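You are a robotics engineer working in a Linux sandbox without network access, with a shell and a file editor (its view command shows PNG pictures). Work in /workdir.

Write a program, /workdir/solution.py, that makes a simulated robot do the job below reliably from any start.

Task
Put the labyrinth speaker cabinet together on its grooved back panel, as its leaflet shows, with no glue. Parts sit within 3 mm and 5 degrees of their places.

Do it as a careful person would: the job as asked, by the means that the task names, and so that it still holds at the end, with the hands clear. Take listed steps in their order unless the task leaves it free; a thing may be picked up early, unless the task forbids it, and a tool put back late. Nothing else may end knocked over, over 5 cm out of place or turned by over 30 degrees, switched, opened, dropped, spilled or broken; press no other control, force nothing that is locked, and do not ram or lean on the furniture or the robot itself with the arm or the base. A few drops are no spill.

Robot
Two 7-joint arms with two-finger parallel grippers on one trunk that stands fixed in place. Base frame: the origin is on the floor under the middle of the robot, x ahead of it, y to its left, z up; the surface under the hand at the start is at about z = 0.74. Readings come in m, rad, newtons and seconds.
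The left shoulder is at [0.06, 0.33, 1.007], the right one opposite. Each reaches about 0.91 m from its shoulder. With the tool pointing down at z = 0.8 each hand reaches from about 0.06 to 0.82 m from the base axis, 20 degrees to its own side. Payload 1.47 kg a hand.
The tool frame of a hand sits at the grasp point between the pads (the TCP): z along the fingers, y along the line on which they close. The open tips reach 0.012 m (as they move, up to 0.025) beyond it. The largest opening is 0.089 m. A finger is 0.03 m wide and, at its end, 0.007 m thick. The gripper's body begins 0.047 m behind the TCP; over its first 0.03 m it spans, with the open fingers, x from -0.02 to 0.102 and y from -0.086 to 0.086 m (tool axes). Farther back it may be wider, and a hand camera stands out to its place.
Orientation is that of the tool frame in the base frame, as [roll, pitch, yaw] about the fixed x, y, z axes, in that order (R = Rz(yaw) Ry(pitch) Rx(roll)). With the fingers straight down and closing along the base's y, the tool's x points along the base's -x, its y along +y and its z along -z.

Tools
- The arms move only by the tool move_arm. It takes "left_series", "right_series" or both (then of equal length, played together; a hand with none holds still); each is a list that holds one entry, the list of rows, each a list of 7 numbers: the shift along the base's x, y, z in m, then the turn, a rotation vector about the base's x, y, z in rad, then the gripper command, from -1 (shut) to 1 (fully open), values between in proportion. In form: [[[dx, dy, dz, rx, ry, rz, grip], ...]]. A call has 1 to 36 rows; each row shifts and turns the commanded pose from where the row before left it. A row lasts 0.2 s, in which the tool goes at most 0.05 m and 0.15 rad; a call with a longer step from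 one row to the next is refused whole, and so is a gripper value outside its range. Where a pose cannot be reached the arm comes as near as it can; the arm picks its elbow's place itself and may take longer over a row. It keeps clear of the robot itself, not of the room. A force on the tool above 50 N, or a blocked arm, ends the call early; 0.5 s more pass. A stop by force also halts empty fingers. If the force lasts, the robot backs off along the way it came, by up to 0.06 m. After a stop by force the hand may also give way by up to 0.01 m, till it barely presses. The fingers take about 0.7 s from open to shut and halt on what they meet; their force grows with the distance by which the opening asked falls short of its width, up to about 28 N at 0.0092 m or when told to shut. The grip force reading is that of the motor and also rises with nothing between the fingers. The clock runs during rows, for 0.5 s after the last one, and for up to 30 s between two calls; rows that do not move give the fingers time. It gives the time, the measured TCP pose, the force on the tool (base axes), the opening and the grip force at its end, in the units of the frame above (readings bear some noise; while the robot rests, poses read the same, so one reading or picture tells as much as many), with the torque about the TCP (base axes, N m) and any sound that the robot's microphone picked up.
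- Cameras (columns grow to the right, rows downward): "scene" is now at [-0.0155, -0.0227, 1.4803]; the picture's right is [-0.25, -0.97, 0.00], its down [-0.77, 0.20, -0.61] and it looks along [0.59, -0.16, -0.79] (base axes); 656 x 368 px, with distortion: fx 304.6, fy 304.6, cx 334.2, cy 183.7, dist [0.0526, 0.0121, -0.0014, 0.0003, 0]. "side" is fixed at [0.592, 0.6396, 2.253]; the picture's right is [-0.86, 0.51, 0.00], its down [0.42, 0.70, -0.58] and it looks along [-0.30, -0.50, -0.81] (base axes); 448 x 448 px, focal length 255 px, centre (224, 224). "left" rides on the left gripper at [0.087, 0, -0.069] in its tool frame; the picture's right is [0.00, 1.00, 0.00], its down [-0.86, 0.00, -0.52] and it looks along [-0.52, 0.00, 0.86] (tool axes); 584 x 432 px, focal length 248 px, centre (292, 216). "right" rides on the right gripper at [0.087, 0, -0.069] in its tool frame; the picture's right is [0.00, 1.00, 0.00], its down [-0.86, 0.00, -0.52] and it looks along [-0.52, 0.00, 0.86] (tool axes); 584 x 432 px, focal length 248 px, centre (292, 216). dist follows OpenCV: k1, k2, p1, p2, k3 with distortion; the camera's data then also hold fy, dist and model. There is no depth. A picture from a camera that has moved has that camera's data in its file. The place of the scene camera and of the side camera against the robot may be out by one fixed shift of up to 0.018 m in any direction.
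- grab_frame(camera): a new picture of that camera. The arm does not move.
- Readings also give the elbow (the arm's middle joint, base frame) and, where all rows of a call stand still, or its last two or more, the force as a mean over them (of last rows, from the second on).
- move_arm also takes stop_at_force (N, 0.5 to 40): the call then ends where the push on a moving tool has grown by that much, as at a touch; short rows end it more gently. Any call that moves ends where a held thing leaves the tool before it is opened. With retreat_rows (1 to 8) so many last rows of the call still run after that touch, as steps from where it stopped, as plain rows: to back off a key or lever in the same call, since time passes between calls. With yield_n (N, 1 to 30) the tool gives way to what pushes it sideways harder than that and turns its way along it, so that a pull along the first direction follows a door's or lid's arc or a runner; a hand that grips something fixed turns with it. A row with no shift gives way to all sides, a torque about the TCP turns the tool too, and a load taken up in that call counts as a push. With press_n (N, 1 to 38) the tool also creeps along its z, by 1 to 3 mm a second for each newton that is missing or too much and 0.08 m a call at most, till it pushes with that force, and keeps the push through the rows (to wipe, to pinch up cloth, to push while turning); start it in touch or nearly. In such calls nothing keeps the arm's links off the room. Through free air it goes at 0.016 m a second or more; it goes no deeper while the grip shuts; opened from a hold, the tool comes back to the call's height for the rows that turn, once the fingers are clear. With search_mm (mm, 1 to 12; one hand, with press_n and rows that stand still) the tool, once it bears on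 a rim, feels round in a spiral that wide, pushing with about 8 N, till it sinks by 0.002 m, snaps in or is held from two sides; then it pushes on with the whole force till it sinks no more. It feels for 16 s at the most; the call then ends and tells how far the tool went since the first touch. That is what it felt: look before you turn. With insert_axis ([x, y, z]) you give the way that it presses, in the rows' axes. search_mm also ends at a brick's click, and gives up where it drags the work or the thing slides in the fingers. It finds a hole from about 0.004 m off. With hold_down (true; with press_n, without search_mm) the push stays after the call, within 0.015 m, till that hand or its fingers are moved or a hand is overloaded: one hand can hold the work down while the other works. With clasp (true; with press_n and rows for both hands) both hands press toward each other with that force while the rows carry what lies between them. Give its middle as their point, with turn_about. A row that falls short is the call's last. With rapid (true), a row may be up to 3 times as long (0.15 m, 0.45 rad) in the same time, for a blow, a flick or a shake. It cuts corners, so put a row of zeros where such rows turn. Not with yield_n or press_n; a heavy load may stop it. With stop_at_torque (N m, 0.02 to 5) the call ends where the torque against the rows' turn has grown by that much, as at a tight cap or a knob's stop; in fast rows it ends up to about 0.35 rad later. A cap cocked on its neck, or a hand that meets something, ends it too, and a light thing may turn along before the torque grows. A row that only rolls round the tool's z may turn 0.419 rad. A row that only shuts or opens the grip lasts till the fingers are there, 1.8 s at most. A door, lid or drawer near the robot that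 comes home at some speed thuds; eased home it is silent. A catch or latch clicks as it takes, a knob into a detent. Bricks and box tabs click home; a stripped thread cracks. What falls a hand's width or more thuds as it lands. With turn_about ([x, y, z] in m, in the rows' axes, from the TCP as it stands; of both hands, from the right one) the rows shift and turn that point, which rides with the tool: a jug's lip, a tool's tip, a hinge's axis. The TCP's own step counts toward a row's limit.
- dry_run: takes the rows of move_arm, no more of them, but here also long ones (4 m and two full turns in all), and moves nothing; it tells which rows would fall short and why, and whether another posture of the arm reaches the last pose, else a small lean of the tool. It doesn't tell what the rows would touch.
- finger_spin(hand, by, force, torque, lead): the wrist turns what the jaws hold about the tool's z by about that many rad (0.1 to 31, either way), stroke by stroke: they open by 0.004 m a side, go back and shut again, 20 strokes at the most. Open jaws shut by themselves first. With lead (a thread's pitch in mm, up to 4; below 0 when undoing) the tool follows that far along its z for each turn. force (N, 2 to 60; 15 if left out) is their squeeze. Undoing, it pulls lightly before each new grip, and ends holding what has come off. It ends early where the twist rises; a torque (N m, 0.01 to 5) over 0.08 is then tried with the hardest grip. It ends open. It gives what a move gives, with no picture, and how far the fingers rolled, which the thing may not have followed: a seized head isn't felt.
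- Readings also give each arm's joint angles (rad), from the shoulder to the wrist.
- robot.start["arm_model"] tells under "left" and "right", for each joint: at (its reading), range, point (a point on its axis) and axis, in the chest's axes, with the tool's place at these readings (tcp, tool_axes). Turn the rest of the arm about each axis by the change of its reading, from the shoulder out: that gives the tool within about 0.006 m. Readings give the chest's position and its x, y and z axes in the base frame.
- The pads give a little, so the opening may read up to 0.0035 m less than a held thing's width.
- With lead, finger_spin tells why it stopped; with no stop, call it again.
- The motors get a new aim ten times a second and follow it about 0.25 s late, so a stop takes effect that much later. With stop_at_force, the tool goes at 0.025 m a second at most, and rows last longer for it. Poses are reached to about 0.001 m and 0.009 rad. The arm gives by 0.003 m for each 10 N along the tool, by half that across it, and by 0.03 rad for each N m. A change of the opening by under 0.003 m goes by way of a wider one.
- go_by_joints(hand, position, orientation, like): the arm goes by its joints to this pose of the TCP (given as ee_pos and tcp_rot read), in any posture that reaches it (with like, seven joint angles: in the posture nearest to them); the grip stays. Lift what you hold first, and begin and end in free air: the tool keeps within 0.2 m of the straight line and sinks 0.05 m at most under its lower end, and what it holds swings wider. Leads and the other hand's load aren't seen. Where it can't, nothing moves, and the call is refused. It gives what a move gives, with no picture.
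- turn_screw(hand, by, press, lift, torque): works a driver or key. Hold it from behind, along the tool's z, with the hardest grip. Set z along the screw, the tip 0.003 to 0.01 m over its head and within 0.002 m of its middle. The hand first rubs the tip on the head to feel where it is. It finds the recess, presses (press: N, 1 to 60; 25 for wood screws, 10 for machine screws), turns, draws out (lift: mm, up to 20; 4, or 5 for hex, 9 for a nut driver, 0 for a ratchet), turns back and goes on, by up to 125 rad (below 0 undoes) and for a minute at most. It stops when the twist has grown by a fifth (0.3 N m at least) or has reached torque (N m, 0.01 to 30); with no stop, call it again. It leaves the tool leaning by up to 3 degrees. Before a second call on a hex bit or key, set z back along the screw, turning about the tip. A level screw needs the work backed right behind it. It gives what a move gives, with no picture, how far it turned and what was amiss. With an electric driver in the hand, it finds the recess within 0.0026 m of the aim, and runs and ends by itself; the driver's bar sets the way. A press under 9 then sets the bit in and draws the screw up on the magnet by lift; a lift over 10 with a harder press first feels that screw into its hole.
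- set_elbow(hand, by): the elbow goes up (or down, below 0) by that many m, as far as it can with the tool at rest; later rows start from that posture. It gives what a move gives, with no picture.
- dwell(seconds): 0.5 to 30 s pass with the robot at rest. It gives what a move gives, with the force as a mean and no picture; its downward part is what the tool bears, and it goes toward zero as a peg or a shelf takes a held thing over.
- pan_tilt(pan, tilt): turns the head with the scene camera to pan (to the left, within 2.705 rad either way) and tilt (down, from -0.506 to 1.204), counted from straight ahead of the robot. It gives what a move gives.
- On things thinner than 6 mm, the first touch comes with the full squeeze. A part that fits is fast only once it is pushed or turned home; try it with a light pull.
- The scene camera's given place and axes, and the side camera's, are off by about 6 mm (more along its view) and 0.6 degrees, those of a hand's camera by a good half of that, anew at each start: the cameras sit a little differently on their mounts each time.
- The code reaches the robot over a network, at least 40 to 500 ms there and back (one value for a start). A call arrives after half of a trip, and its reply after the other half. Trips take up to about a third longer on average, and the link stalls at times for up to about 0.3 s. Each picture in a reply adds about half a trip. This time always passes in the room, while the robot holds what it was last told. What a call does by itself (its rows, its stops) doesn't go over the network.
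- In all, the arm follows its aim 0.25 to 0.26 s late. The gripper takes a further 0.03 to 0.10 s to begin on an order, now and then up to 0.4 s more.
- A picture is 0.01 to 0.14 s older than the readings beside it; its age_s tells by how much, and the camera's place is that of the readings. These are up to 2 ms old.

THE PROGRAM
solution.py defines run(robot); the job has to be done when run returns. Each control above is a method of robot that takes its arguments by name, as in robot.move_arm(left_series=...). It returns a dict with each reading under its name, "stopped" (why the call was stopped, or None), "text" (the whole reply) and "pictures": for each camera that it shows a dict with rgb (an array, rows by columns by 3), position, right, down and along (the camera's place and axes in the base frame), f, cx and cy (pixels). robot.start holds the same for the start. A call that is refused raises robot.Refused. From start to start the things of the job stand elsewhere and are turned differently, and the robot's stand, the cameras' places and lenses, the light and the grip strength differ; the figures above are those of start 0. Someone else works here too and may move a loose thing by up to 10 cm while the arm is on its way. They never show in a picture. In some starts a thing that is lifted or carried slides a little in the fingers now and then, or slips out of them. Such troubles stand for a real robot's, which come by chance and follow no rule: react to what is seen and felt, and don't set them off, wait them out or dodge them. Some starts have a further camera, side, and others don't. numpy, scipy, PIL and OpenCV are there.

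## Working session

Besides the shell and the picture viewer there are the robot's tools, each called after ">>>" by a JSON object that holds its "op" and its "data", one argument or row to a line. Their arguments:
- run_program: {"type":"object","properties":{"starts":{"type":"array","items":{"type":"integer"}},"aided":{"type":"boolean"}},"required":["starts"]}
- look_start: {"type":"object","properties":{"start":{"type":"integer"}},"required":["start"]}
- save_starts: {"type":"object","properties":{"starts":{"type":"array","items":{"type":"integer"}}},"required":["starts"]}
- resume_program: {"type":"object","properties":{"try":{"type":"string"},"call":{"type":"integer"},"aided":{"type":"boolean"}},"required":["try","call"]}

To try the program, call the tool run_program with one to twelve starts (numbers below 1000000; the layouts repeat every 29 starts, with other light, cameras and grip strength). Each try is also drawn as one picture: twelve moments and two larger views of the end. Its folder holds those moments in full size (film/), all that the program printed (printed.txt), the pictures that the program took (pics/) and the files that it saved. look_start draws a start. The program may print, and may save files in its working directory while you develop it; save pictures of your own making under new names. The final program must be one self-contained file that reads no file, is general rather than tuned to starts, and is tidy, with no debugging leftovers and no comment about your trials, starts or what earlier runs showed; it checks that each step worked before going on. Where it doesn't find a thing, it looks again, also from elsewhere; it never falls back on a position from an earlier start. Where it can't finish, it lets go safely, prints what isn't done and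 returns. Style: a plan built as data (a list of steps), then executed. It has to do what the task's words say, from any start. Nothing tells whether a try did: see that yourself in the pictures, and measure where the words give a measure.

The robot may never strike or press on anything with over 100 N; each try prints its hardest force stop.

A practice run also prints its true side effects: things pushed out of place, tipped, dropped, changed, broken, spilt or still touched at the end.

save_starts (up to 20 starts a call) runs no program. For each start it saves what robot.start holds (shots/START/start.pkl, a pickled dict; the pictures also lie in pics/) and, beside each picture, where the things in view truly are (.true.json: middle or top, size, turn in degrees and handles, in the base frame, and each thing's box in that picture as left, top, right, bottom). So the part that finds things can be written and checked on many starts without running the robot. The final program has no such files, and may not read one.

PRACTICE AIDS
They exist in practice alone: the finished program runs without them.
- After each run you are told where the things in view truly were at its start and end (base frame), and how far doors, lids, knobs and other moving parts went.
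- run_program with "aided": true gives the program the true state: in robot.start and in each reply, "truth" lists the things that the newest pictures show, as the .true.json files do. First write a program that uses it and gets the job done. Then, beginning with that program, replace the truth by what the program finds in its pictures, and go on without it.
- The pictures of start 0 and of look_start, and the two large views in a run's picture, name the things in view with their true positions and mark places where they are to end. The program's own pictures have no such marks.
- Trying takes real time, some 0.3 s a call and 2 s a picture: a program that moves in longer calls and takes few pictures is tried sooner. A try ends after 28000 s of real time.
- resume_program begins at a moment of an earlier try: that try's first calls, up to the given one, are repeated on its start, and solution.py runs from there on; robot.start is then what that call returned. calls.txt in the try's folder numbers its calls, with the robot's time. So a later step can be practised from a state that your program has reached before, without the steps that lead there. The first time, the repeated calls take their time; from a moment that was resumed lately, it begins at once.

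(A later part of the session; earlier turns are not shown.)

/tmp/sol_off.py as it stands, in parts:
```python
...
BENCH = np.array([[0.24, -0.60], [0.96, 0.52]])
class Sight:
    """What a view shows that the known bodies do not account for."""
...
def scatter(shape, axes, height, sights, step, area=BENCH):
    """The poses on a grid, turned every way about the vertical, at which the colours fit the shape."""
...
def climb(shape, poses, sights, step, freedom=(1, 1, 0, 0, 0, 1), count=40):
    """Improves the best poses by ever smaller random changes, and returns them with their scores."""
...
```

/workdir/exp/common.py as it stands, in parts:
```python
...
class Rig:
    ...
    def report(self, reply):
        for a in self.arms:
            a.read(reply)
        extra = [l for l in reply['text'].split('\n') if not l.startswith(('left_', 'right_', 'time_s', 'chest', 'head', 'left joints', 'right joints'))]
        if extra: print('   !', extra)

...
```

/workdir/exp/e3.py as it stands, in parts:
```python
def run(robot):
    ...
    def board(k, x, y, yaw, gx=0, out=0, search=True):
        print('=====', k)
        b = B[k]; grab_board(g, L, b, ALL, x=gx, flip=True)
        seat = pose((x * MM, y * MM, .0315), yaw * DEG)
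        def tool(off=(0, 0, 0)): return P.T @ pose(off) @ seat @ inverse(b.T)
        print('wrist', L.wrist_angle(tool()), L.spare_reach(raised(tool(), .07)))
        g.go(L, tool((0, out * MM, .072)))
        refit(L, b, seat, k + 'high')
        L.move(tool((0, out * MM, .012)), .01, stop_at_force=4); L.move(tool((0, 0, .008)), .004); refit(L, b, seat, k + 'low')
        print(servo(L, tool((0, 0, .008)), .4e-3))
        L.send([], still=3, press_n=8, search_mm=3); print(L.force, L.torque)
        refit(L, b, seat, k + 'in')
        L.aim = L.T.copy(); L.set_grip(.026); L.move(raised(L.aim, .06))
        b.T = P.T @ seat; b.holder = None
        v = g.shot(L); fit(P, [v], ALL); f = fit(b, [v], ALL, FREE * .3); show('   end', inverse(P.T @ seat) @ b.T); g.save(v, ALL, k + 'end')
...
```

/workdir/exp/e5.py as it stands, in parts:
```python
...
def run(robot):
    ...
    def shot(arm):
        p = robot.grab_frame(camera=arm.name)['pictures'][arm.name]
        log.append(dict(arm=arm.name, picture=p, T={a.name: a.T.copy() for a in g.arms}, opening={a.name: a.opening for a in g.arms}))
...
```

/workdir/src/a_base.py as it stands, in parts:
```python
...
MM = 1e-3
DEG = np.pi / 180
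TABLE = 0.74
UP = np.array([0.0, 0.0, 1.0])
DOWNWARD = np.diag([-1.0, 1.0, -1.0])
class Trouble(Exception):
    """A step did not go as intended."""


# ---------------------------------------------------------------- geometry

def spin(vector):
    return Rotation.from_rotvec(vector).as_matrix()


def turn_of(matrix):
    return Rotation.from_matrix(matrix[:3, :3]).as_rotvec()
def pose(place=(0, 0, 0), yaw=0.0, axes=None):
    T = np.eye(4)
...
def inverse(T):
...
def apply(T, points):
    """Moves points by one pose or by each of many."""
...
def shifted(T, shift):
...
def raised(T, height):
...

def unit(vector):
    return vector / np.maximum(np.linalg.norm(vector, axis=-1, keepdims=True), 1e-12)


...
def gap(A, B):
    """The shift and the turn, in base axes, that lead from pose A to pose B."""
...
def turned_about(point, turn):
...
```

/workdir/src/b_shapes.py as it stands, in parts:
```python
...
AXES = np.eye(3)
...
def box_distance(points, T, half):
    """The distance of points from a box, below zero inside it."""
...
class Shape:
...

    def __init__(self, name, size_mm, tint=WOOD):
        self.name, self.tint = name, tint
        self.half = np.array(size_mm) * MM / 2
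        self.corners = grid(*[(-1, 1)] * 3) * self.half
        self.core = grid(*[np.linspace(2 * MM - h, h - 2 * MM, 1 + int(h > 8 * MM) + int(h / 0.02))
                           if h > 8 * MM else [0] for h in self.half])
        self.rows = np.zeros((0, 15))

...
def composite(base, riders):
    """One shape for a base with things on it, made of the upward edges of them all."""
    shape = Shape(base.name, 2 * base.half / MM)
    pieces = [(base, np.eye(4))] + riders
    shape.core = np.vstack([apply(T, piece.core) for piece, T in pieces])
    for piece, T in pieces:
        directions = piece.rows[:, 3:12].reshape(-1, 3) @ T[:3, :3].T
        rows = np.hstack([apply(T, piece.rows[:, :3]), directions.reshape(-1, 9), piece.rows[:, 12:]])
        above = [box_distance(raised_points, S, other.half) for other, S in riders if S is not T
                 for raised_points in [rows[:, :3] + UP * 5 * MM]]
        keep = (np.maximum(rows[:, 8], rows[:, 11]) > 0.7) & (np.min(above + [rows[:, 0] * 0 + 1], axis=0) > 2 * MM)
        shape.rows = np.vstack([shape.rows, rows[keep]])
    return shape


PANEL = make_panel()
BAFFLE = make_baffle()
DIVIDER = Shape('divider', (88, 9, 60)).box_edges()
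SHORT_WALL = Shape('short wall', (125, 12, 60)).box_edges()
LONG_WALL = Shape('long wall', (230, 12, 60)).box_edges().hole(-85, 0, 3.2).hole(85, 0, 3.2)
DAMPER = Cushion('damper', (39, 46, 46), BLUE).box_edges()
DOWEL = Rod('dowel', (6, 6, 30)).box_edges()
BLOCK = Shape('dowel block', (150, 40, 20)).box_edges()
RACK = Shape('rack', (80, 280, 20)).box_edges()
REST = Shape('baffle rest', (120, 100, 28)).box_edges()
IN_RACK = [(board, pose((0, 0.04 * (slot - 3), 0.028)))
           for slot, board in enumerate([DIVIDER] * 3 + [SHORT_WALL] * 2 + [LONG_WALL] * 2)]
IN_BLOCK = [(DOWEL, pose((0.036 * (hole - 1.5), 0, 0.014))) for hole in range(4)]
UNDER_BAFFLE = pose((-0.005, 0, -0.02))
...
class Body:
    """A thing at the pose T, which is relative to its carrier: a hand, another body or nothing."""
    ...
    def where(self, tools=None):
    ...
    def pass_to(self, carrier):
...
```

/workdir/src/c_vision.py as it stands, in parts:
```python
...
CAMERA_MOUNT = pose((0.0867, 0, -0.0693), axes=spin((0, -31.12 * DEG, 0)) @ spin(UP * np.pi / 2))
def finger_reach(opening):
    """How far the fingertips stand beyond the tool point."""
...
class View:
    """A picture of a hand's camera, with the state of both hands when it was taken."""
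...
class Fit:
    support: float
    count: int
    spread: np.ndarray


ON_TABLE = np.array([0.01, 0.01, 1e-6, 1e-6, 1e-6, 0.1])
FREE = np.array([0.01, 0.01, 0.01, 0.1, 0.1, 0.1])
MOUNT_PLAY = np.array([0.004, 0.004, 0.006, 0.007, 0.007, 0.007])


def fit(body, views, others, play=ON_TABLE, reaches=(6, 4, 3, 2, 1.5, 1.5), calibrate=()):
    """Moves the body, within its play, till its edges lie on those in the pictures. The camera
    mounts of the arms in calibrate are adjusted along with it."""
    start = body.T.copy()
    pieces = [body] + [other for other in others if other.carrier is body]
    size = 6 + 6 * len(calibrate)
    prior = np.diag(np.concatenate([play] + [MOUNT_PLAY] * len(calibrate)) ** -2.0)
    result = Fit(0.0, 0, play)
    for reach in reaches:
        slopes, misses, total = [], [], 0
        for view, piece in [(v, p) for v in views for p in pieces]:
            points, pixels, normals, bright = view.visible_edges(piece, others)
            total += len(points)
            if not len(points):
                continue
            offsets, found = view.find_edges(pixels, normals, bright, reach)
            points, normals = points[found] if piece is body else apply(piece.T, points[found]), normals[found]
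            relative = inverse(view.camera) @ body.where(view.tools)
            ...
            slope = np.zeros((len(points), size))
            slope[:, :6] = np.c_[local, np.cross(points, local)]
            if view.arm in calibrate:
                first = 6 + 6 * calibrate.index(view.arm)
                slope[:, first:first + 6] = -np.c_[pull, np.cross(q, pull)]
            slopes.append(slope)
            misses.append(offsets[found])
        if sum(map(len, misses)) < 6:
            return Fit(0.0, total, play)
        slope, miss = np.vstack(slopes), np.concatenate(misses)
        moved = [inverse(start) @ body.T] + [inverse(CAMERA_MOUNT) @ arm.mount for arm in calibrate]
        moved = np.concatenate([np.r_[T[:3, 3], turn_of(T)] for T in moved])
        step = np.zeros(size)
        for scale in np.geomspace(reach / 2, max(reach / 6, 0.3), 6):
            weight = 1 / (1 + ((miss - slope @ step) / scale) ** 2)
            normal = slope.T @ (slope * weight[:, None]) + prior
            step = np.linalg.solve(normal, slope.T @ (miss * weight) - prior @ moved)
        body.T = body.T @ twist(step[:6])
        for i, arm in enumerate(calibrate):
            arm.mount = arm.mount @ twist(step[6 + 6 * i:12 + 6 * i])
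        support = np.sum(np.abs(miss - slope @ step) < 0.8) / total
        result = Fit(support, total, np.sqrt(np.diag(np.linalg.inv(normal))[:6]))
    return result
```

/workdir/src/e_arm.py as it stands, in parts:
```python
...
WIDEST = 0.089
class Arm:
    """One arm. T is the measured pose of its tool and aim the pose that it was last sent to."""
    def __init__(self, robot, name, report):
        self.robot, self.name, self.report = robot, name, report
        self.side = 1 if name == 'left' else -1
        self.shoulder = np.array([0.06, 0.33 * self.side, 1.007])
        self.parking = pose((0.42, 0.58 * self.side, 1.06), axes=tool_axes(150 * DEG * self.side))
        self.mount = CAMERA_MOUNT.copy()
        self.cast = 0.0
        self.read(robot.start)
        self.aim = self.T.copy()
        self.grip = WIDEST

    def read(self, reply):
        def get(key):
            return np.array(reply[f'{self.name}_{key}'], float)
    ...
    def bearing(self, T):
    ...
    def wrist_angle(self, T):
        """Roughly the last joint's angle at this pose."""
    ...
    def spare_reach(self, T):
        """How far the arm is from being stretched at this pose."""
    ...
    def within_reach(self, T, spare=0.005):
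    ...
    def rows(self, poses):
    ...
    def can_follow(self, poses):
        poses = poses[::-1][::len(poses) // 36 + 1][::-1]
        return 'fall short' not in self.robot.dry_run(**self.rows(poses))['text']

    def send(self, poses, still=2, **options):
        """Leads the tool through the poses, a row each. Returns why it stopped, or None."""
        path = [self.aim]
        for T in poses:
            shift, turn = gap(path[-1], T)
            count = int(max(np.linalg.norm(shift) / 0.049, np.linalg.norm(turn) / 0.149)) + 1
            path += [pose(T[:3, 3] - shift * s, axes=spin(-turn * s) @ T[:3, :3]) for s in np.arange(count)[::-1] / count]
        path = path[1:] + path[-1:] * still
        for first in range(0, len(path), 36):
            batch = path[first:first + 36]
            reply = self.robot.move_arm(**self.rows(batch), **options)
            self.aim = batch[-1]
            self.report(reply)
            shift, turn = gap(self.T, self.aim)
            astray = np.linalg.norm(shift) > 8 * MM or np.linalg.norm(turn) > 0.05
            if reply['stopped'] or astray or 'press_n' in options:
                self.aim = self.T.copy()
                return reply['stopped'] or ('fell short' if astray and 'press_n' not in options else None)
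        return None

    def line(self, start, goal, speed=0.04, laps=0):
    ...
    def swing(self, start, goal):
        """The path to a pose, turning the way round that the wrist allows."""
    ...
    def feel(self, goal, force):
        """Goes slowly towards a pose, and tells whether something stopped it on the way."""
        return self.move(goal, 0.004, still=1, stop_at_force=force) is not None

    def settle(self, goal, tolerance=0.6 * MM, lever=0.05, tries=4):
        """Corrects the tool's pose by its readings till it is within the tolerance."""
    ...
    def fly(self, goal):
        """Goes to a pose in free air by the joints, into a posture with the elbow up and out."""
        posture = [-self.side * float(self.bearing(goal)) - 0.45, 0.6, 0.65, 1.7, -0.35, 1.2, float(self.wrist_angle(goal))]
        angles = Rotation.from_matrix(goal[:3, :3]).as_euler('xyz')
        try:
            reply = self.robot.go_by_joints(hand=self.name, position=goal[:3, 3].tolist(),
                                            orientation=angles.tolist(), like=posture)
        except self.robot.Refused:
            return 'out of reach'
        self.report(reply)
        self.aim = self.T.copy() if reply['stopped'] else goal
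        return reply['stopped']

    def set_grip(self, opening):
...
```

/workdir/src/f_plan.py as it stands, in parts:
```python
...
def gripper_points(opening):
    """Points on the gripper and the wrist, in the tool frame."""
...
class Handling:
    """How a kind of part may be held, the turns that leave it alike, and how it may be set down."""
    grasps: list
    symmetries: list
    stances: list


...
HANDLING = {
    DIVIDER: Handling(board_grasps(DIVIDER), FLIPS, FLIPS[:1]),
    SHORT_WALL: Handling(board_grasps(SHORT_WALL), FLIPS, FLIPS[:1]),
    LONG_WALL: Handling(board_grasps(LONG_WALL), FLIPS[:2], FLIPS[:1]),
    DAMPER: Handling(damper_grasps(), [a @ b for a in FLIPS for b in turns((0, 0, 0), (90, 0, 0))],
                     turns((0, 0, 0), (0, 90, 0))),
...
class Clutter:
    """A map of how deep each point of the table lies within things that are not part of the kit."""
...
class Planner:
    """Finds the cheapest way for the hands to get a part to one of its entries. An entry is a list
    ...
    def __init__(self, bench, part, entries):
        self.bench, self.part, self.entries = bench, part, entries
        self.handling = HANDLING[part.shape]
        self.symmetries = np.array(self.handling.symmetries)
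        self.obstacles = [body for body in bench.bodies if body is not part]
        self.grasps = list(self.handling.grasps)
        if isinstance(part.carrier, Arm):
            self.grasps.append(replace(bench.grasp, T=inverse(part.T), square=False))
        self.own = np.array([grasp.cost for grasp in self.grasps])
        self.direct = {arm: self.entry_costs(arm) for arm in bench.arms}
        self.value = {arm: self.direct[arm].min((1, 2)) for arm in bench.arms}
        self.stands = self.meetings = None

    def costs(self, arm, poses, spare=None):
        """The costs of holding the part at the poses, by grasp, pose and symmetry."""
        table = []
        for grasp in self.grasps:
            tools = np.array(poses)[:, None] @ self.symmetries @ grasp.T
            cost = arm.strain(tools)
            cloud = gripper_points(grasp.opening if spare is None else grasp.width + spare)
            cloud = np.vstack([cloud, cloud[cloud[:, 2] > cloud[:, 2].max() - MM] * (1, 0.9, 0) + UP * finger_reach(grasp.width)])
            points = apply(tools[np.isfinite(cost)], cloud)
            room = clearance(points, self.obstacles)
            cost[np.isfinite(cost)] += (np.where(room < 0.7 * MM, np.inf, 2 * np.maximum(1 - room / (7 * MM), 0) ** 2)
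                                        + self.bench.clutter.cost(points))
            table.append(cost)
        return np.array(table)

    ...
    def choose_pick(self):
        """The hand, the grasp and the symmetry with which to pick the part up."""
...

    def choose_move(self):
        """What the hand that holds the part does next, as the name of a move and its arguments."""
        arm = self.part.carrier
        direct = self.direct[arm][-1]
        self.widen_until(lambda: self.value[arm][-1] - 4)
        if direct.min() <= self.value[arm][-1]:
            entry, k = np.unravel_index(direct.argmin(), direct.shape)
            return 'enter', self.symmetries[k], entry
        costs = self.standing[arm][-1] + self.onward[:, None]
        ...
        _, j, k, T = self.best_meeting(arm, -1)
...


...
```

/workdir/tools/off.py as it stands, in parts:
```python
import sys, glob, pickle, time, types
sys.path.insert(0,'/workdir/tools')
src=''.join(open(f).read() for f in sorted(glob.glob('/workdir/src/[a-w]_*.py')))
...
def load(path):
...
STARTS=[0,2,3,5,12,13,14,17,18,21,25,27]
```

```bash
cd /workdir && python3 - <<'EOF'
s=open('src/c_vision.py').read()
s=s.replace('''def fit(body, views, others, play=ON_TABLE, reaches=(6, 4, 3, 2, 1.5, 1.5), calibrate=()):
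    """Moves the body, within its play, till its edges lie on those in the pictures. The camera
    mounts of the arms in calibrate are adjusted along with it."""''','''def fit(body, views, others, play=ON_TABLE, reaches=(6, 4, 3, 2, 1.5, 1.5), calibrate=()):
    """Moves the body with all that it carries till its edges lie on those in the pictures. Its
    play is given in its carrier's axes. The cameras of the arms in calibrate are adjusted too."""''')
s=s.replace('''    prior = np.diag(np.concatenate([play] + [MOUNT_PLAY] * len(calibrate)) ** -2.0)
    result = Fit(0.0, 0, play)
''','''    prior = np.diag(np.concatenate([play] + [MOUNT_PLAY] * len(calibrate)) ** -2.0)
    axes = np.kron(np.eye(2), start[:3, :3])
    prior[:6, :6] = axes.T @ prior[:6, :6] @ axes
''')
s=s.replace('''            return Fit(0.0, total, play)
''','''            return Fit(0.0, total)
''').replace('''        support = np.sum(np.abs(miss - slope @ step) < 0.8) / total
        result = Fit(support, total, np.sqrt(np.diag(np.linalg.inv(normal))[:6]))
    return result
''','''    return Fit(np.sum(np.abs(miss - slope @ step) < 0.8) / total, total)
''').replace('''    count: int
    spread: np.ndarray
''','''    count: int
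''').replace('''FREE = np.array([0.01, 0.01, 0.01, 0.1, 0.1, 0.1])
''','''IN_HAND = np.array([0.002, 0.0002, 0.002, 0.003, 0.03, 0.003])
FREE = np.array([0.004, 0.004, 0.004, 0.06, 0.06, 0.06])
''')
open('src/c_vision.py','w').write(s)

s=open('src/f_plan.py').read()
s=s.replace('''            cloud = np.vstack([cloud, cloud[cloud[:, 2] > cloud[:, 2].max() - MM] * (1, 0.9, 0) + UP * finger_reach(grasp.width)])
''','''            shut = gripper_points(grasp.width)
            cloud = np.vstack([cloud, shut[shut[:, 2] > cloud[:, 2].max()]])
''').replace("replace(bench.grasp, T","replace(part.carrier.grasp, T")
open('src/f_plan.py','w').write(s)

s=open('src/e_arm.py').read()
s=s.replace('''        self.grip = WIDEST

''','''        self.grip = WIDEST
        self.load = self.grasp = None

''',1)
s=s.replace('''            reply = self.robot.move_arm(**self.rows(batch), **options)
            self.aim = batch[-1]
            self.report(reply)
            shift, turn = gap(self.T, self.aim)
            astray = np.linalg.norm(shift) > 8 * MM or np.linalg.norm(turn) > 0.05
            if reply['stopped'] or astray or 'press_n' in options:
                self.aim = self.T.copy()
                return reply['stopped'] or ('fell short' if astray and 'press_n' not in options else None)
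        return None
''','''            stop = self.take(self.robot.move_arm(**self.rows(batch), **options), batch[-1], 'press_n' in options)
            if stop:
                return stop
        return None

    def take(self, reply, goal, pressed=False):
        """Takes in the reply to a move. Returns why the tool stopped short of its goal, or None."""
        self.report(reply)
        shift, turn = gap(self.T, goal)
        astray = not pressed and (np.linalg.norm(shift) > 8 * MM or np.linalg.norm(turn) > 0.05)
        stop = reply['stopped'] or ('fell short' if astray else None)
        self.aim = self.T.copy() if stop or pressed else goal
        if self.load and ('left the tool' in str(stop) or self.opening < max(self.grasp.width - 5 * MM, 1.5 * MM)):
            raise Missing(self.let_go(), 'slipped from the fingers')
        return stop

    def let_go(self):
        part, self.load = self.load, None
        part.pass_to(None)
        return part
''')
s=s.replace('''        self.report(reply)
        self.aim = self.T.copy() if reply['stopped'] else goal
        return reply['stopped']
''','''        return self.take(reply, goal)
''')
open('src/e_arm.py','w').write(s)

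s=open('src/a_base.py').read()
s=s.replace('''    """A step did not go as intended."""
''','''    """A step did not go as intended."""


class Missing(Trouble):
    """A thing is not where it was taken to be."""

    def __init__(self, body, why='is not where it was'):
        super().__init__(f'the {body.shape.name} {why}')
        self.body = body
''')
s=s.replace('''def unit(vector):''','''def backed(T, distance):
    return shifted(T, -T[:3, 2] * distance)


def unit(vector):''')
open('src/a_base.py','w').write(s)

s=open('src/b_shapes.py').read()
s=s.replace('''        above = [box_distance(raised_points, S, other.half) for other, S in riders if S is not T
                 for raised_points in [rows[:, :3] + UP * 5 * MM]]
        keep = (np.maximum(rows[:, 8], rows[:, 11]) > 0.7) & (np.min(above + [rows[:, 0] * 0 + 1], axis=0) > 2 * MM)
''','''        keep = np.maximum(rows[:, 8], rows[:, 11]) > 0.7
        for other, S in riders:
            keep &= box_distance(rows[:, :3] + UP * 5 * MM, S, other.half) > 2 * MM
''')
open('src/b_shapes.py','w').write(s)
EOF
cat > src/g_bench.py <<'EOF'


# ---------------------------------------------------------------- the bench: looking, moving, picking

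KIT = [(PANEL, 0.0075, []), (BAFFLE, 0.034, []), (RACK, 0.01, IN_RACK), (BLOCK, 0.01, IN_BLOCK),
       (DAMPER, 0.023, []), (DAMPER, 0.023, [])]
SURVEY_EYES = {'left': [(0.47, 0.01, 1.18), (0.65, 0.19, 1.15), (0.67, 0.37, 1.15)],
               'right': [(0.47, -0.05, 1.18), (0.65, -0.25, 1.15), (0.62, -0.47, 1.15)]}
# Heading from the arm's bearing, pitch, distance, and where the camera aims beside the panel's middle.
CALIBRATION_LOOKS = [(30, 10, 0.26, (0, 0.11, 0)), (100, 0, 0.17, (0, -0.06, 0)), (170, 15, 0.22, (-0.03, 0.1, 0)),
                     (200, -15, 0.19, (0, 0, 0)), (250, 0, 0.25, (0, -0.11, 0))]
OPEN_AIR_X = 0.66


def looking_at(point, heading, pitch, distance):
    """The tool pose whose camera sees the point from that distance, clear of the fingers."""
    axes = spin(UP * heading) @ spin((0, pitch, 0)) @ DOWNWARD
    camera = pose(axes=axes) @ CAMERA_MOUNT
    return pose(point - unit(camera[:3, 2] - 0.2 * camera[:3, 1]) * distance - camera[:3, 3], axes=axes)


class Bench:
    def __init__(self, robot):
        self.robot = robot
        self.arms = [Arm(robot, name, self.report) for name in ('left', 'right')]
        self.bodies, self.missing, self.failed_grasps = [], [], []
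        self.panel = self.clutter = None

    def report(self, reply):
        for arm in self.arms:
            arm.read(reply)

    def other(self, arm):
        return self.arms[arm is self.arms[0]]

    def riders(self, body):
        return [other for other in self.bodies if other.carrier is body]

    # -------- moving

    def above_all(self, arm, T):
        """The pose raised till the hand and its load pass over everything, and within reach."""
        points = gripper_points(WIDEST if arm.grip > 0.07 else 0.03)
        if arm.load:
            points = np.vstack([points, apply(arm.load.T, arm.load.shape.corners)])
        tops = [apply(b.where(), b.shape.corners)[:, 2].max() for b in self.bodies if not isinstance(b.carrier, Arm)]
        lack = max(tops + [0.81]) + 0.02 - apply(T, points)[:, 2].min()
        return arm.within_reach(raised(T, max(lack, 0)))

    def travel(self, arm, goal, alone=True):
        """Goes up, over and down to a pose, turning only where there is room."""
        if alone:
            self.park(self.other(arm))
        start, end = self.above_all(arm, arm.aim), self.above_all(arm, goal)
        turning = np.linalg.norm(gap(start, end)[1]) > 0.4
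        first, last = [shifted(T, AXES[0] * min(OPEN_AIR_X - T[0, 3], 0) * turning) for T in (start, end)]
        rise = arm.line(arm.aim, start, 0.02) + [start]
        over = arm.line(start, first) + [self.above_all(arm, T) for T in arm.swing(first, last)] + arm.line(last, end)
        sink = [end] + arm.line(end, goal, 0.02)
        if arm.can_follow(rise + over + sink):
            stop = arm.send(rise + over + sink)
        else:
            first, last = [arm.within_reach(raised(T, 0.07), 0.02) for T in (first, last)]
            stop = (arm.send(rise + arm.line(start, first)) or arm.fly(last)
                    or arm.send(arm.line(last, end, 0.03) + sink))
        if stop:
            self.failed_grasps.append((arm, goal))
            raise Trouble(f'the {arm.name} arm did not get there: {stop}')

    def park(self, arm):
        if np.linalg.norm(gap(arm.aim, arm.parking)[0]) > 0.1:
            self.travel(arm, arm.parking, alone=False)

    def bad_luck(self, arm, tools):
        """An extra cost for tool poses near those that have failed."""
        cost = np.zeros(tools.shape[:-2])
        for hand, T in self.failed_grasps:
            near = np.linalg.norm(tools[..., :3, 3] - T[:3, 3], axis=-1) < 0.09
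            cost += 3 * (hand is arm) * near * (np.abs(tools[..., :3, :3] - T[:3, :3]).max((-1, -2)) < 0.15)
        return cost

    # -------- looking

    def picture(self, arm):
        return View(arm, self.robot.grab_frame(camera=arm.name)['pictures'][arm.name], self.arms)

    def look(self, arm, T, alone=True):
        self.travel(arm, self.above_all(arm, arm.within_reach(T, 0.02)), alone)
        return self.picture(arm)

    def survey(self):
        """Pictures of the whole table from above."""
        views = []
        for arm in self.arms:
            if not arm.load:
                arm.grip = WIDEST
                axes = spin(UP * arm.side * 90 * DEG) @ spin((0, 20 * DEG, 0)) @ DOWNWARD
                views += [self.look(arm, pose(eye - axes @ CAMERA_MOUNT[:3, 3], axes=axes)) for eye in SURVEY_EYES[arm.name]]
        return views

    def calibrate(self):
        """Finds how each camera sits on its hand, by looking at the panel from all round."""
        views, middle = [], self.panel.T[:3, 3]
        for arm in self.arms[::-1]:
            for turn, pitch, distance, aside in CALIBRATION_LOOKS:
                heading = arm.bearing(pose(middle, axes=DOWNWARD)) + arm.side * turn * DEG
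                views.append(self.look(arm, looking_at(middle + spin(UP * heading) @ aside, heading, pitch * DEG, distance)))
        fit(self.panel, views, self.bodies, ON_TABLE, (12, 10, 8, 6, 4, 3, 2, 1.5, 1.5), self.arms)
        checks = [fit(replace(self.panel), [view], self.bodies, ON_TABLE * 1e-3, (1.5,)) for view in views]
        if min(check.support for check in checks if check.count > 100) < 0.45:
            raise Missing(self.panel)

    def search(self, body, riders, views, area=BENCH):
        """Looks for a body that stands as before, at any place and turn. Tells whether it was found."""
        shape = composite(body.shape, [(r.shape, r.T) for r in riders]) if riders else body.shape
        sights = [Sight(view, self.bodies) for view in views]
        step = np.clip(shape.half.max() / 12, 5 * MM, 8 * MM)
        poses, scores = climb(shape, scatter(shape, body.T[:3, :3], body.T[2, 3], sights, step, area), sights, step)
        if not len(poses) or scores[0] < 0.4:
            return False
        body.T = poses[0]
        self.bodies += [body] + riders
        fit(body, views, self.bodies, reaches=(4, 3, 2, 1.5))
        return True

    def find_kit(self):
        views = self.survey()
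        for arm in self.arms:
            warmth = np.concatenate([view.warmth[:245].ravel() for view in views if view.arm is arm])
            arm.cast = np.median(warmth[np.abs(warmth) < 0.3])
        for shape, height, riders in KIT:
            body = Body(shape, pose(UP * (TABLE + height)))
            if not self.search(body, [Body(s, T.copy(), body) for s, T in riders], views):
                raise Trouble(f'found no {shape.name}')
            if shape is PANEL:
                self.panel = body
                fit(body, views, self.bodies, ON_TABLE, (8, 6, 4, 3, 2), self.arms)
                self.calibrate()
            if shape is BAFFLE:
                self.bodies.append(Body(REST, body.T @ UNDER_BAFFLE))
        self.clutter = Clutter([Sight(view, self.bodies) for view in views])

    def refit(self, body, views, play, least=0.5):
        """Corrects a body's pose by the pictures; it is missing if they do not show it there."""
        before = body.T.copy()
        for reaches in ((5, 3, 2, 1.5, 1.5), (14, 10, 7, 5, 3, 2, 1.5, 1.5)):
            body.T = before.copy()
            if fit(body, views, self.bodies, play, reaches).support >= least:
                return
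        body.T = before
        raise Missing(body)

    # -------- picking and setting down

    def close_on(self, arm, part, grasp):
        """From the look at a part to holding it."""
        tool = part.where() @ grasp.T
        arm.move(backed(tool, 0.035), still=0)
        if arm.feel(tool, 6):
            self.failed_grasps.append((arm, tool))
            raise Missing(part, 'is in the way of the fingers')
        arm.settle(tool, MM, tries=2)
        arm.set_grip(0)
        if not -4.5 * MM < arm.opening - grasp.width < 2 * MM:
            self.failed_grasps.append((arm, tool))
            raise Missing(part, 'is not between the fingers')
        if isinstance(part.carrier, Arm):
            part.carrier.load = None
        part.pass_to(arm)
        nominal = inverse(grasp.T)
        shift, turn = gap(nominal, part.T)
        part.T = pose(nominal[:3, 3] + shift * (1, 0, 1), axes=spin(turn * (0, 1, 0)) @ nominal[:3, :3])
        arm.load, arm.grasp = part, grasp

    def pick(self, part, arm, grasp, symmetry):
        part.T = part.T @ symmetry
        arm.grip = grasp.opening
        self.travel(arm, arm.within_reach(backed(part.where() @ grasp.T, 0.075)))
        level = np.abs(part.where()[2, :3]).max() > 1 - 1e-7
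        self.refit(part, [self.picture(arm)], ON_TABLE if level else FREE)
        self.close_on(arm, part, grasp)
        if arm.feel(arm.within_reach(raised(arm.aim, 0.016), 0.002), 15):
            raise Trouble(f'the {part.shape.name} is caught')

    def release(self, arm, spare=0.012):
        """Opens the fingers a little and draws them back along themselves."""
        part = arm.let_go()
        arm.set_grip(arm.grasp.width + spare)
        arm.feel(backed(arm.aim, 0.012), 8)
        arm.move(arm.within_reach(backed(arm.aim, 0.06)))
        return part

    def set_down(self, part, stand):
        arm = part.carrier
        self.travel(arm, self.above_all(arm, stand @ inverse(part.T)))
        self.refit(part, [self.picture(arm)], IN_HAND)
        tool = stand @ inverse(part.T)
        arm.move(raised(tool, 0.012))
        arm.feel(raised(tool, -0.004), 3)
        self.release(arm)
        part.T = pose(np.r_[part.T[:2, 3], stand[2, 3]], axes=stand[:3, :3])

    def hand_over(self, part, grasp, offer):
        giver, taker = part.carrier, self.other(part.carrier)
        self.travel(giver, offer @ inverse(part.T))
        taker.grip = grasp.opening
        self.travel(taker, backed(part.where() @ grasp.T, 0.12), alone=False)
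        taker.move(backed(part.where() @ grasp.T, 0.07))
        self.refit(part, [self.picture(taker), self.picture(giver)], IN_HAND * 2)
        self.close_on(taker, part, grasp)
        giver.set_grip(giver.grasp.opening)
        giver.move(backed(giver.aim, 0.1))

    def deliver(self, part, entries):
        """Gets the part into a hand that can take it through one of the entries, and returns that one's index."""
        for _ in range(8):
            planner = Planner(self, part, entries)
            if not isinstance(part.carrier, Arm):
                self.pick(part, *planner.choose_pick())
                continue
            move, symmetry, target = planner.choose_move()
            part.T = part.T @ inverse(symmetry)
            if move == 'enter':
                return target
            if move == 'set down':
                self.set_down(part, target)
            else:
                self.hand_over(part, *target)
        raise Trouble(f'could not get the {part.shape.name} into the right grasp')
EOF
cat > src/h_steps.py <<'EOF'


# ---------------------------------------------------------------- putting parts in their places

GROOVE_DEPTH = 6 * MM
PRESS_DOWN = dict(insert_axis=[0, 0, -1])


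class Fitting:
    """A way to put a part in its seat. Poses here are those of the part, relative to the seat."""

    def __init__(self, bench, part, step):
        self.bench, self.part, self.step = bench, part, step

    @property
    def arm(self):
        return self.part.carrier

    def seat(self):
        return self.bench.panel.T @ self.step.seat

    def tool(self, T):
        return self.seat() @ T @ inverse(self.part.T)

    def offset(self):
        return inverse(self.seat()) @ self.part.where()

    def look(self):
        view = self.bench.picture(self.arm)
        self.bench.refit(self.part, [view], IN_HAND)
        self.bench.refit(self.bench.panel, [view], ON_TABLE)

    def come_over(self, T):
        """Brings the part over the pose T, looks, and sinks it to there."""
        self.bench.travel(self.arm, self.bench.above_all(self.arm, self.tool(T)))
        self.look()
        self.arm.move(self.bench.above_all(self.arm, self.tool(T)), still=0)

    def leave(self):
        """Lets go, and checks from above that the part sits in its place."""
        arm, part = self.arm, self.part
        self.bench.release(arm, 0.01)
        view = self.bench.picture(arm)
        self.bench.refit(self.bench.panel, [view], ON_TABLE)
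        self.bench.refit(part, [view], FREE)
        part.pass_to(self.bench.panel)
        error = inverse(self.step.seat) @ part.T
        if np.linalg.norm(apply(error, part.shape.corners) - part.shape.corners, axis=1).max() > 3 * MM:
            raise Trouble(f'the {part.shape.name} does not sit in its place')
        part.T = self.step.seat.copy()


class Slotting(Fitting):
    """A board enters its groove tilted, one bottom edge first, slides till that edge meets the
    groove's side, and is then set upright. Stations: along, across (mm), roll, pitch (degrees)."""
    sides = (1, -1)
    before, stations = (), ()

    def tilted(self, side, station, height):
        along, across, roll, pitch = station
        corner = self.part.shape.half * (1, side, -1)
        return (pose((along * MM, side * across * MM, height)) @ turned_about(corner, (0, pitch * DEG, 0))
                @ turned_about(corner, (-side * roll * DEG, 0, 0)))

    def entries(self):
        return [[self.tilted(side, self.stations[0], GROOVE_DEPTH), np.eye(4)] for side in self.sides]

    def corner_heights(self):
        return apply(self.offset(), self.part.shape.corners[::2])[:, 2] + self.part.shape.half[2]

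    def put(self, entry):
        side, arm = self.sides[entry], self.arm
        route = self.before + self.stations[:1]
        self.come_over(self.tilted(side, route[0], 0.012))
        arm.move(self.tool(self.tilted(side, route[0], 0.022)), still=0)
        for _ in range(4):
            if arm.feel(self.tool(self.tilted(side, route[0], 0.011)), 5):
                raise Trouble(f'something is in the way of the {self.part.shape.name}')
            self.look()
            for station in route:
                arm.settle(self.tool(self.tilted(side, station, GROOVE_DEPTH + 2 * MM)), lever=0.1)
            arm.feel(self.tool(self.tilted(side, self.stations[0], 0)), 2)
            height = self.corner_heights().min()
            poses = [self.tool(self.tilted(side, station, height)) for station in self.stations]
            path = [T for a, b in zip(poses, poses[1:]) for T in arm.line(a, b, 0.006) + [b] * 2]
            arm.aim = poses[0]
            arm.send(path, still=3, press_n=4, **PRESS_DOWN)
            if self.corner_heights().mean() < 2 * MM:
                arm.send([], still=5, press_n=10, **PRESS_DOWN)
                return self.leave()
            arm.feel(raised(arm.aim, 0.011), 8)
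        raise Trouble(f'the {self.part.shape.name} does not go into its groove')


class DividerSlotting(Slotting):
    stations = ((-2, -1.5, 12, 0), (-2, 1, 12, 0), (-2, 0.3, 0, 0), (1, 0, 0, 0), (0, 0, 0, 0))


class ShortWallSlotting(Slotting):
    stations = ((0, -2, 12, 0), (0, 1, 12, 0), (0, 0, 0, 0))


class LongWallSlotting(Slotting):
    """It leans outwards, and first squares the ends of the boards that already stand."""
    sides = (1,)
    before = ((-1.5, 5, 12, 1),)
    stations = ((-1.5, -1.5, 12, 1), (1, -1.5, 12, 1), (0.3, 0.7, 12, 0), (0, 0, 0, 0))


class Dropping(Fitting):
    """A damper is lowered between two dividers."""

    def entries(self):
        return [[np.eye(4)]]

    def put(self, entry):
        self.come_over(np.eye(4))
        for aside in (0, 0, 1, -1, 2, -2):
            self.arm.feel(self.tool(pose((0, 0, 0.06))), 5)
            self.look()
            self.arm.settle(self.tool(pose((aside * MM, 0, 0.057))), 0.4 * MM)
            self.arm.feel(self.tool(pose((aside * MM, 0, -0.003))), 4)
            if self.offset()[2, 3] < 2 * MM:
                return self.leave()
            self.arm.feel(raised(self.arm.aim, 0.06 - self.offset()[2, 3]), 8)
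        raise Trouble('the damper does not go between the dividers')


@dataclass(eq=False)
class Step:
    name: str
    shape: Shape
    seat: np.ndarray
    fitting: type


def seat(x, y, z, yaw=0):
    return pose(np.array([x, y, z]) * MM, yaw * DEG)


PLAN = [
    Step('first divider', DIVIDER, seat(-38, -18.8, 31.5, 90), DividerSlotting),
    Step('second divider', DIVIDER, seat(12, 18.8, 31.5, -90), DividerSlotting),
    Step('third divider', DIVIDER, seat(62, -18.8, 31.5, 90), DividerSlotting),
    Step('first damper', DAMPER, seat(-13, 0, 30.5), Dropping),
    Step('second damper', DAMPER, seat(37, 0, 30.5), Dropping),
    Step('first short wall', SHORT_WALL, seat(-109, 0, 31.5, 90), ShortWallSlotting),
    Step('second short wall', SHORT_WALL, seat(109, 0, 31.5, -90), ShortWallSlotting),
    Step('first long wall', LONG_WALL, seat(0, -69, 31.5, 180), LongWallSlotting),
    Step('second long wall', LONG_WALL, seat(0, 69, 31.5), LongWallSlotting),
]


def carry_out(bench, step):
    loose = [b for b in bench.bodies if b.shape is step.shape and b.carrier is not bench.panel]
    part = min(loose, key=lambda b: b.where()[0, 3])
    fitting = step.fitting(bench, part, step)
    entry = bench.deliver(part, [[fitting.seat() @ T for T in entry] for entry in fitting.entries()])
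    fitting.put(entry)


def run(robot):
    bench = Bench(robot)
    bench.find_kit()
    for step in PLAN:
        carry_out(bench, step)
EOF
cat > exp/trace.py <<'EOF'


# ================= development tracing (not part of the final program)
import sys, time, pickle, traceback, os, json
sys.path.insert(0, '/workdir/tools')
from dev import draw
np.set_printoptions(suppress=True, precision=1, linewidth=220)
LOG = open('log.txt', 'w', buffering=1)
STATE = dict(calls=0, t=0.0, pic=0, bench=None, t0=time.time())
SHAPES = {s.name: s for s in (PANEL, BAFFLE, DIVIDER, SHORT_WALL, LONG_WALL, DAMPER, DOWEL, BLOCK, RACK, REST)}


def log(*a):
    print(f"[{STATE['calls']:4d} {STATE['t']:5.0f}s {time.time() - STATE['t0']:4.0f}r]", *a, file=LOG)


def fmt(T):
    return f"{T[:3, 3] * 1000} {Rotation.from_matrix(T[:3, :3]).as_euler('xyz', degrees=True)}"


class Proxy:
    def __init__(self, robot):
        self._r = robot; self.start = robot.start; self.Refused = robot.Refused

    def __getattr__(self, name):
        def call(**k):
            STATE['calls'] += 1
            r = getattr(self._r, name)(**k)
            STATE['t'] = r.get('time_s', STATE['t'])
            if name == 'dry_run':
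                if 'fall short' in r['text']: log('   dry:', r['text'][:260].replace('\n', ' '))
            elif name != 'grab_frame':
                extra = [l[:150] for l in r['text'].split('\n') if not l.startswith(('left_', 'right_', 'time_s', 'chest', 'head', 'left joints', 'right joints'))]
                opts = {a: b for a, b in k.items() if a in ('press_n', 'stop_at_force', 'search_mm')}
                hand = k.get('hand') or ('left' if 'left_series' in k else 'right')
                if extra or name == 'go_by_joints' or 'press_n' in k:
                    b = STATE['bench']; arm = b.arms[hand == 'right']; b.report(r)
                    rel = fmt(inverse(STATE['fitting'].seat()) @ arm.load.where()) if arm.load and STATE.get('fitting') else fmt(arm.T)
                    log('   ', name, hand, opts, rel, 'F', arm.force, 'op', round(arm.opening * 1e3, 1), [e[:70] for e in extra], arm.joints if name != 'move_arm' else '')
            if 'truth' in r: STATE['truth'] = r['truth']
            return r
        return call


def dump_state(b):
    def ref(c): return None if c is None else c.name if isinstance(c, Arm) else b.bodies.index(c) if c in b.bodies else None
    return dict(bodies=[(x.shape.name, x.T.copy(), ref(x.carrier)) for x in b.bodies], clutter=None if b.clutter is None else b.clutter.depth,
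                arms={a.name: dict(mount=a.mount.copy(), cast=a.cast, T=a.T.copy(), opening=a.opening, grip=a.grip, joints=a.joints) for a in b.arms})


def load_state(b, d):
    b.bodies = [Body(SHAPES[n], T) for n, T, _ in d['bodies']]
    for x, (_, _, c) in zip(b.bodies, d['bodies']):
        x.carrier = None if c is None else b.arms[c == 'right'] if isinstance(c, str) else b.bodies[c]
    b.panel = next((x for x in b.bodies if x.shape is PANEL), None)
    if d['clutter'] is not None:
        b.clutter = Clutter.__new__(Clutter); b.clutter.depth = d['clutter']
    for a in b.arms:
        e = d['arms'][a.name]; a.mount, a.cast, a.grip = e['mount'], e['cast'], e['grip']


def wrap_method(cls, name, before=None, after=None):
    f = getattr(cls, name)
    def g(self, *a, **k):
        if before: before(self, *a, **k)
        r = f(self, *a, **k)
        if after: after(self, r, *a, **k)
        return r
    setattr(cls, name, g)


def _pic(self, view, arm):
    STATE['pic'] += 1; view.n = STATE['pic']
    os.makedirs('v', exist_ok=True)
    d = dump_state(self); d['clutter'] = None
    d.update(arm=arm.name, tools=view.tools, f=view.focal, centre=view.centre, calls=STATE['calls'], truth=STATE.get('truth'))
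    pickle.dump(d, open(f'v/{view.n:03d}.pkl', 'wb'))
    cv2.imwrite(f'v/{view.n:03d}.png', view.image.astype(np.uint8)[..., ::-1])


_fit = fit
def fit(body, views, others, play=ON_TABLE, reaches=(6, 4, 3, 2, 1.5, 1.5), calibrate=()):
    before = body.T.copy()
    r = _fit(body, views, others, play, reaches, calibrate)
    s, t = gap(before, body.T)
    if len(reaches) > 1:
        log(f'  fit {body.shape.name} v{[v.n for v in views]} r{reaches[0]} sup {r.support:.2f}/{r.count} moved {s * 1000} {t / DEG}', '' if body.carrier else '-> ' + fmt(body.T))
    return r


wrap_method(Bench, '__init__', after=lambda self, r, *a: STATE.update(bench=self))
wrap_method(Bench, 'picture', after=_pic)
wrap_method(Bench, 'calibrate', after=lambda self, r: [log('  mount', a.name, fmt(inverse(CAMERA_MOUNT) @ a.mount)) for a in self.arms])
wrap_method(Bench, 'pick', before=lambda self, p, arm, g, s: log(f' pick {p.shape.name} {arm.name} at', fmt(p.where()), 'grasp', fmt(g.T), 'spare', round(float(arm.spare_reach(p.where() @ s @ g.T)), 3), 'wrist', round(float(arm.wrist_angle(p.where() @ s @ g.T)), 2)))
wrap_method(Bench, 'close_on', after=lambda self, r, arm, p, g: log('  holds', round(arm.opening * 1e3, 1), 'F', arm.force, 'q', arm.joints))
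wrap_method(Planner, 'choose_move', after=lambda self, r: log(' move', r[0], r[2] if r[0] == 'enter' else fmt(r[2]) if r[0] == 'set down' else fmt(r[2][1]), 'value', round(float(self.value[self.part.carrier][-1]), 1)))
wrap_method(Fitting, '__init__', after=lambda self, r, *a: STATE.update(fitting=self))
wrap_method(Fitting, 'leave', before=lambda self: log('  leave', fmt(self.offset()), 'q', self.arm.joints), after=lambda self, r: log('  seated'))

_carry_out = carry_out
def carry_out(bench, step):
    log('STEP', step.name); STATE['fitting'] = None
    pickle.dump(dump_state(bench), open(f'state_{STATE["calls"]:04d}_{PLAN.index(step)}.pkl', 'wb'))
    return _carry_out(bench, step)


_run = run
def run(robot):
    try:
        if os.path.exists('/workdir/exp/resume.txt') and robot.start['time_s'] > 0:
            path = open('/workdir/exp/resume.txt').read().strip()
            d = pickle.load(open(path, 'rb'))
            STATE['calls'], first = map(int, os.path.basename(path)[6:-4].split('_'))
            Bench.find_kit = lambda self: load_state(self, d)
            resume_hook(first)
        _run(Proxy(robot))
    except BaseException:
        log(traceback.format_exc())
        print(traceback.format_exc()[-300:])
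    log('END')
    pickle.dump(dump_state(STATE['bench']), open(f'state_{STATE["calls"]:04d}_{len(PLAN)}.pkl', 'wb'))


def resume_hook(first):
    global carry_out
    inner = carry_out
    carry_out = lambda bench, step: inner(bench, step) if PLAN.index(step) >= first else None
EOF
./build.sh exp/trace.py && cat > /tmp/t4.py <<'EOF'
import sys; sys.path.insert(0,'/workdir/tools')
import time; t0=time.time()
from off import *
print('import',time.time()-t0, {k.name:len(h.grasps) for k,h in HANDLING.items()}, len(gripper_points(.03)))
class R: 
    start={f'{h}_{k}':v for h in('left','right') for k,v in dict(ee_pos=[.4,0,1],tcp_rot=[3.14,0,3.14],contact_force=[0,0,0],torque=[0,0,0],gripper_width=.089).items()}|{'left_joint angles':[0]*7,'right_joint angles':[0]*7}
for s in STARTS:
    arms,views=load(f'/workdir/runs/012_start{s}/views.pkl')
    b=Bench(R); b.arms=arms
    for a in arms: a.load=None
    b.survey=lambda:views; b.calibrate=lambda:None
    t0=time.time()
    try: b.find_kit()
    except Trouble as e: print(s,e); continue
    out=f'{s} t{time.time()-t0:.0f}'
    for step in PLAN:
        t0=time.time()
        loose = [x for x in b.bodies if x.shape is step.shape and x.carrier is not b.panel]
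        part = min(loose, key=lambda b: b.where()[0, 3]); f=step.fitting(b,part,step); E=[[f.seat()@T for T in e] for e in f.entries()]
        out+=' | '
        for k in range(4):
            arm,g,sy=Planner(b,part,E).choose_pick(); part.T=part.T@sy; arm.T=part.where()@g.T; part.pass_to(arm); arm.grasp=g
            p=Planner(b,part,E); m,sy,t=p.choose_move(); out+=f'{arm.name[0].upper()}{np.degrees(np.arccos(-arm.T[2,2].clip(-1,1))):.0f}:{p.value[arm][-1]:.1f} '
            if m=='enter': break
            part.carrier=None; part.T=t; out+=m[0]+' '
        part.carrier=b.panel; part.T=step.seat.copy(); out+=f't{time.time()-t0:.0f}'
    print(out,flush=True)
EOF
python3 /tmp/t4.py
```

```text
1553 solution.py
import 0.6904127597808838 {'divider': 62, 'short wall': 82, 'long wall': 106, 'damper': 50, 'dowel': 14, 'baffle': 4} 698
0 t25 | L0:0.0 t1 | L0:0.0 t1 | L0:0.2 t1 | L0:0.1 t0 | L15:7.2 s L0:0.1 t6 | L0:0.0 t1 | L0:1.0 t1 | L15:0.2 t1 | L15:0.2 t1
2 t21 | R0:0.0 t1 | R0:0.0 t1 | R0:0.0 t1 | L0:0.1 t0 | R15:7.2 s R0:0.1 t7 | L0:0.0 t1 | L15:0.8 t1 | L0:0.0 t1 | L15:1.2 t1
3 found no baffle
5 t21 | L0:0.0 t1 | L0:0.0 t1 | L0:0.0 t1 | R0:0.1 t0 | R30:7.6 s L0:0.1 t6 | L0:0.0 t1 | L0:0.0 t1 | L0:0.7 t1 | L0:0.0 t1
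12 t21 | L0:0.2 t1 | L0:0.2 t1 | L15:0.2 t1 | R0:0.1 t0 | R0:0.2 t0 | L0:0.0 t1 | L15:0.2 t1 | L15:7.7 s R0:0.6 t6 | L15:0.2 t1
13 t21 | L0:0.0 t1 | R0:0.0 t1 | R0:0.0 t1 | R0:0.1 t0 | L15:7.2 s R0:0.1 t6 | L0:0.0 t1 | R15:0.2 t1 | L0:0.0 t1 | L0:0.0 t1
14 t21 | L0:0.0 t1 | L0:0.0 t1 | L0:0.0 t1 | L0:0.1 t0 | R0:0.1 t0 | L0:0.0 t1 | L0:0.3 t1 | L0:0.0 t1 | L0:0.2 t1
17 found no damper
18 t21 | R0:0.0 t1 | R0:0.0 t1 | L0:0.5 t1 | R0:0.1 t0 | R0:0.1 t0 | R15:0.2 t1 | L0:0.0 t1 | L30:1.4 t1 | L0:0.0 t1
21 t21 | L0:0.0 t1 | L0:0.0 t1 | L0:0.0 t1 | R0:0.1 t0 | R45:8.3 s L0:0.1 t5 | L0:0.0 t1 | L0:0.0 t1 | L0:0.0 t1 | L0:0.0 t1
25 t21 | L0:0.0 t1 | L0:0.0 t1 | L0:0.0 t1 | R0:0.1 t0 | L30:7.6 s L0:0.1 t6 | L0:0.0 t1 | L0:0.0 t1 | L0:0.0 t1 | L0:0.0 t1
27 t22 | R0:0.0 t1 | L0:0.0 t1 | R15:0.2 t1 | L0:0.1 t0 | L60:7.6 s R0:0.1 t6 | L0:0.0 t1 | L15:1.2 t1 | L15:0.6 t1 | L0:0.2 t1
```

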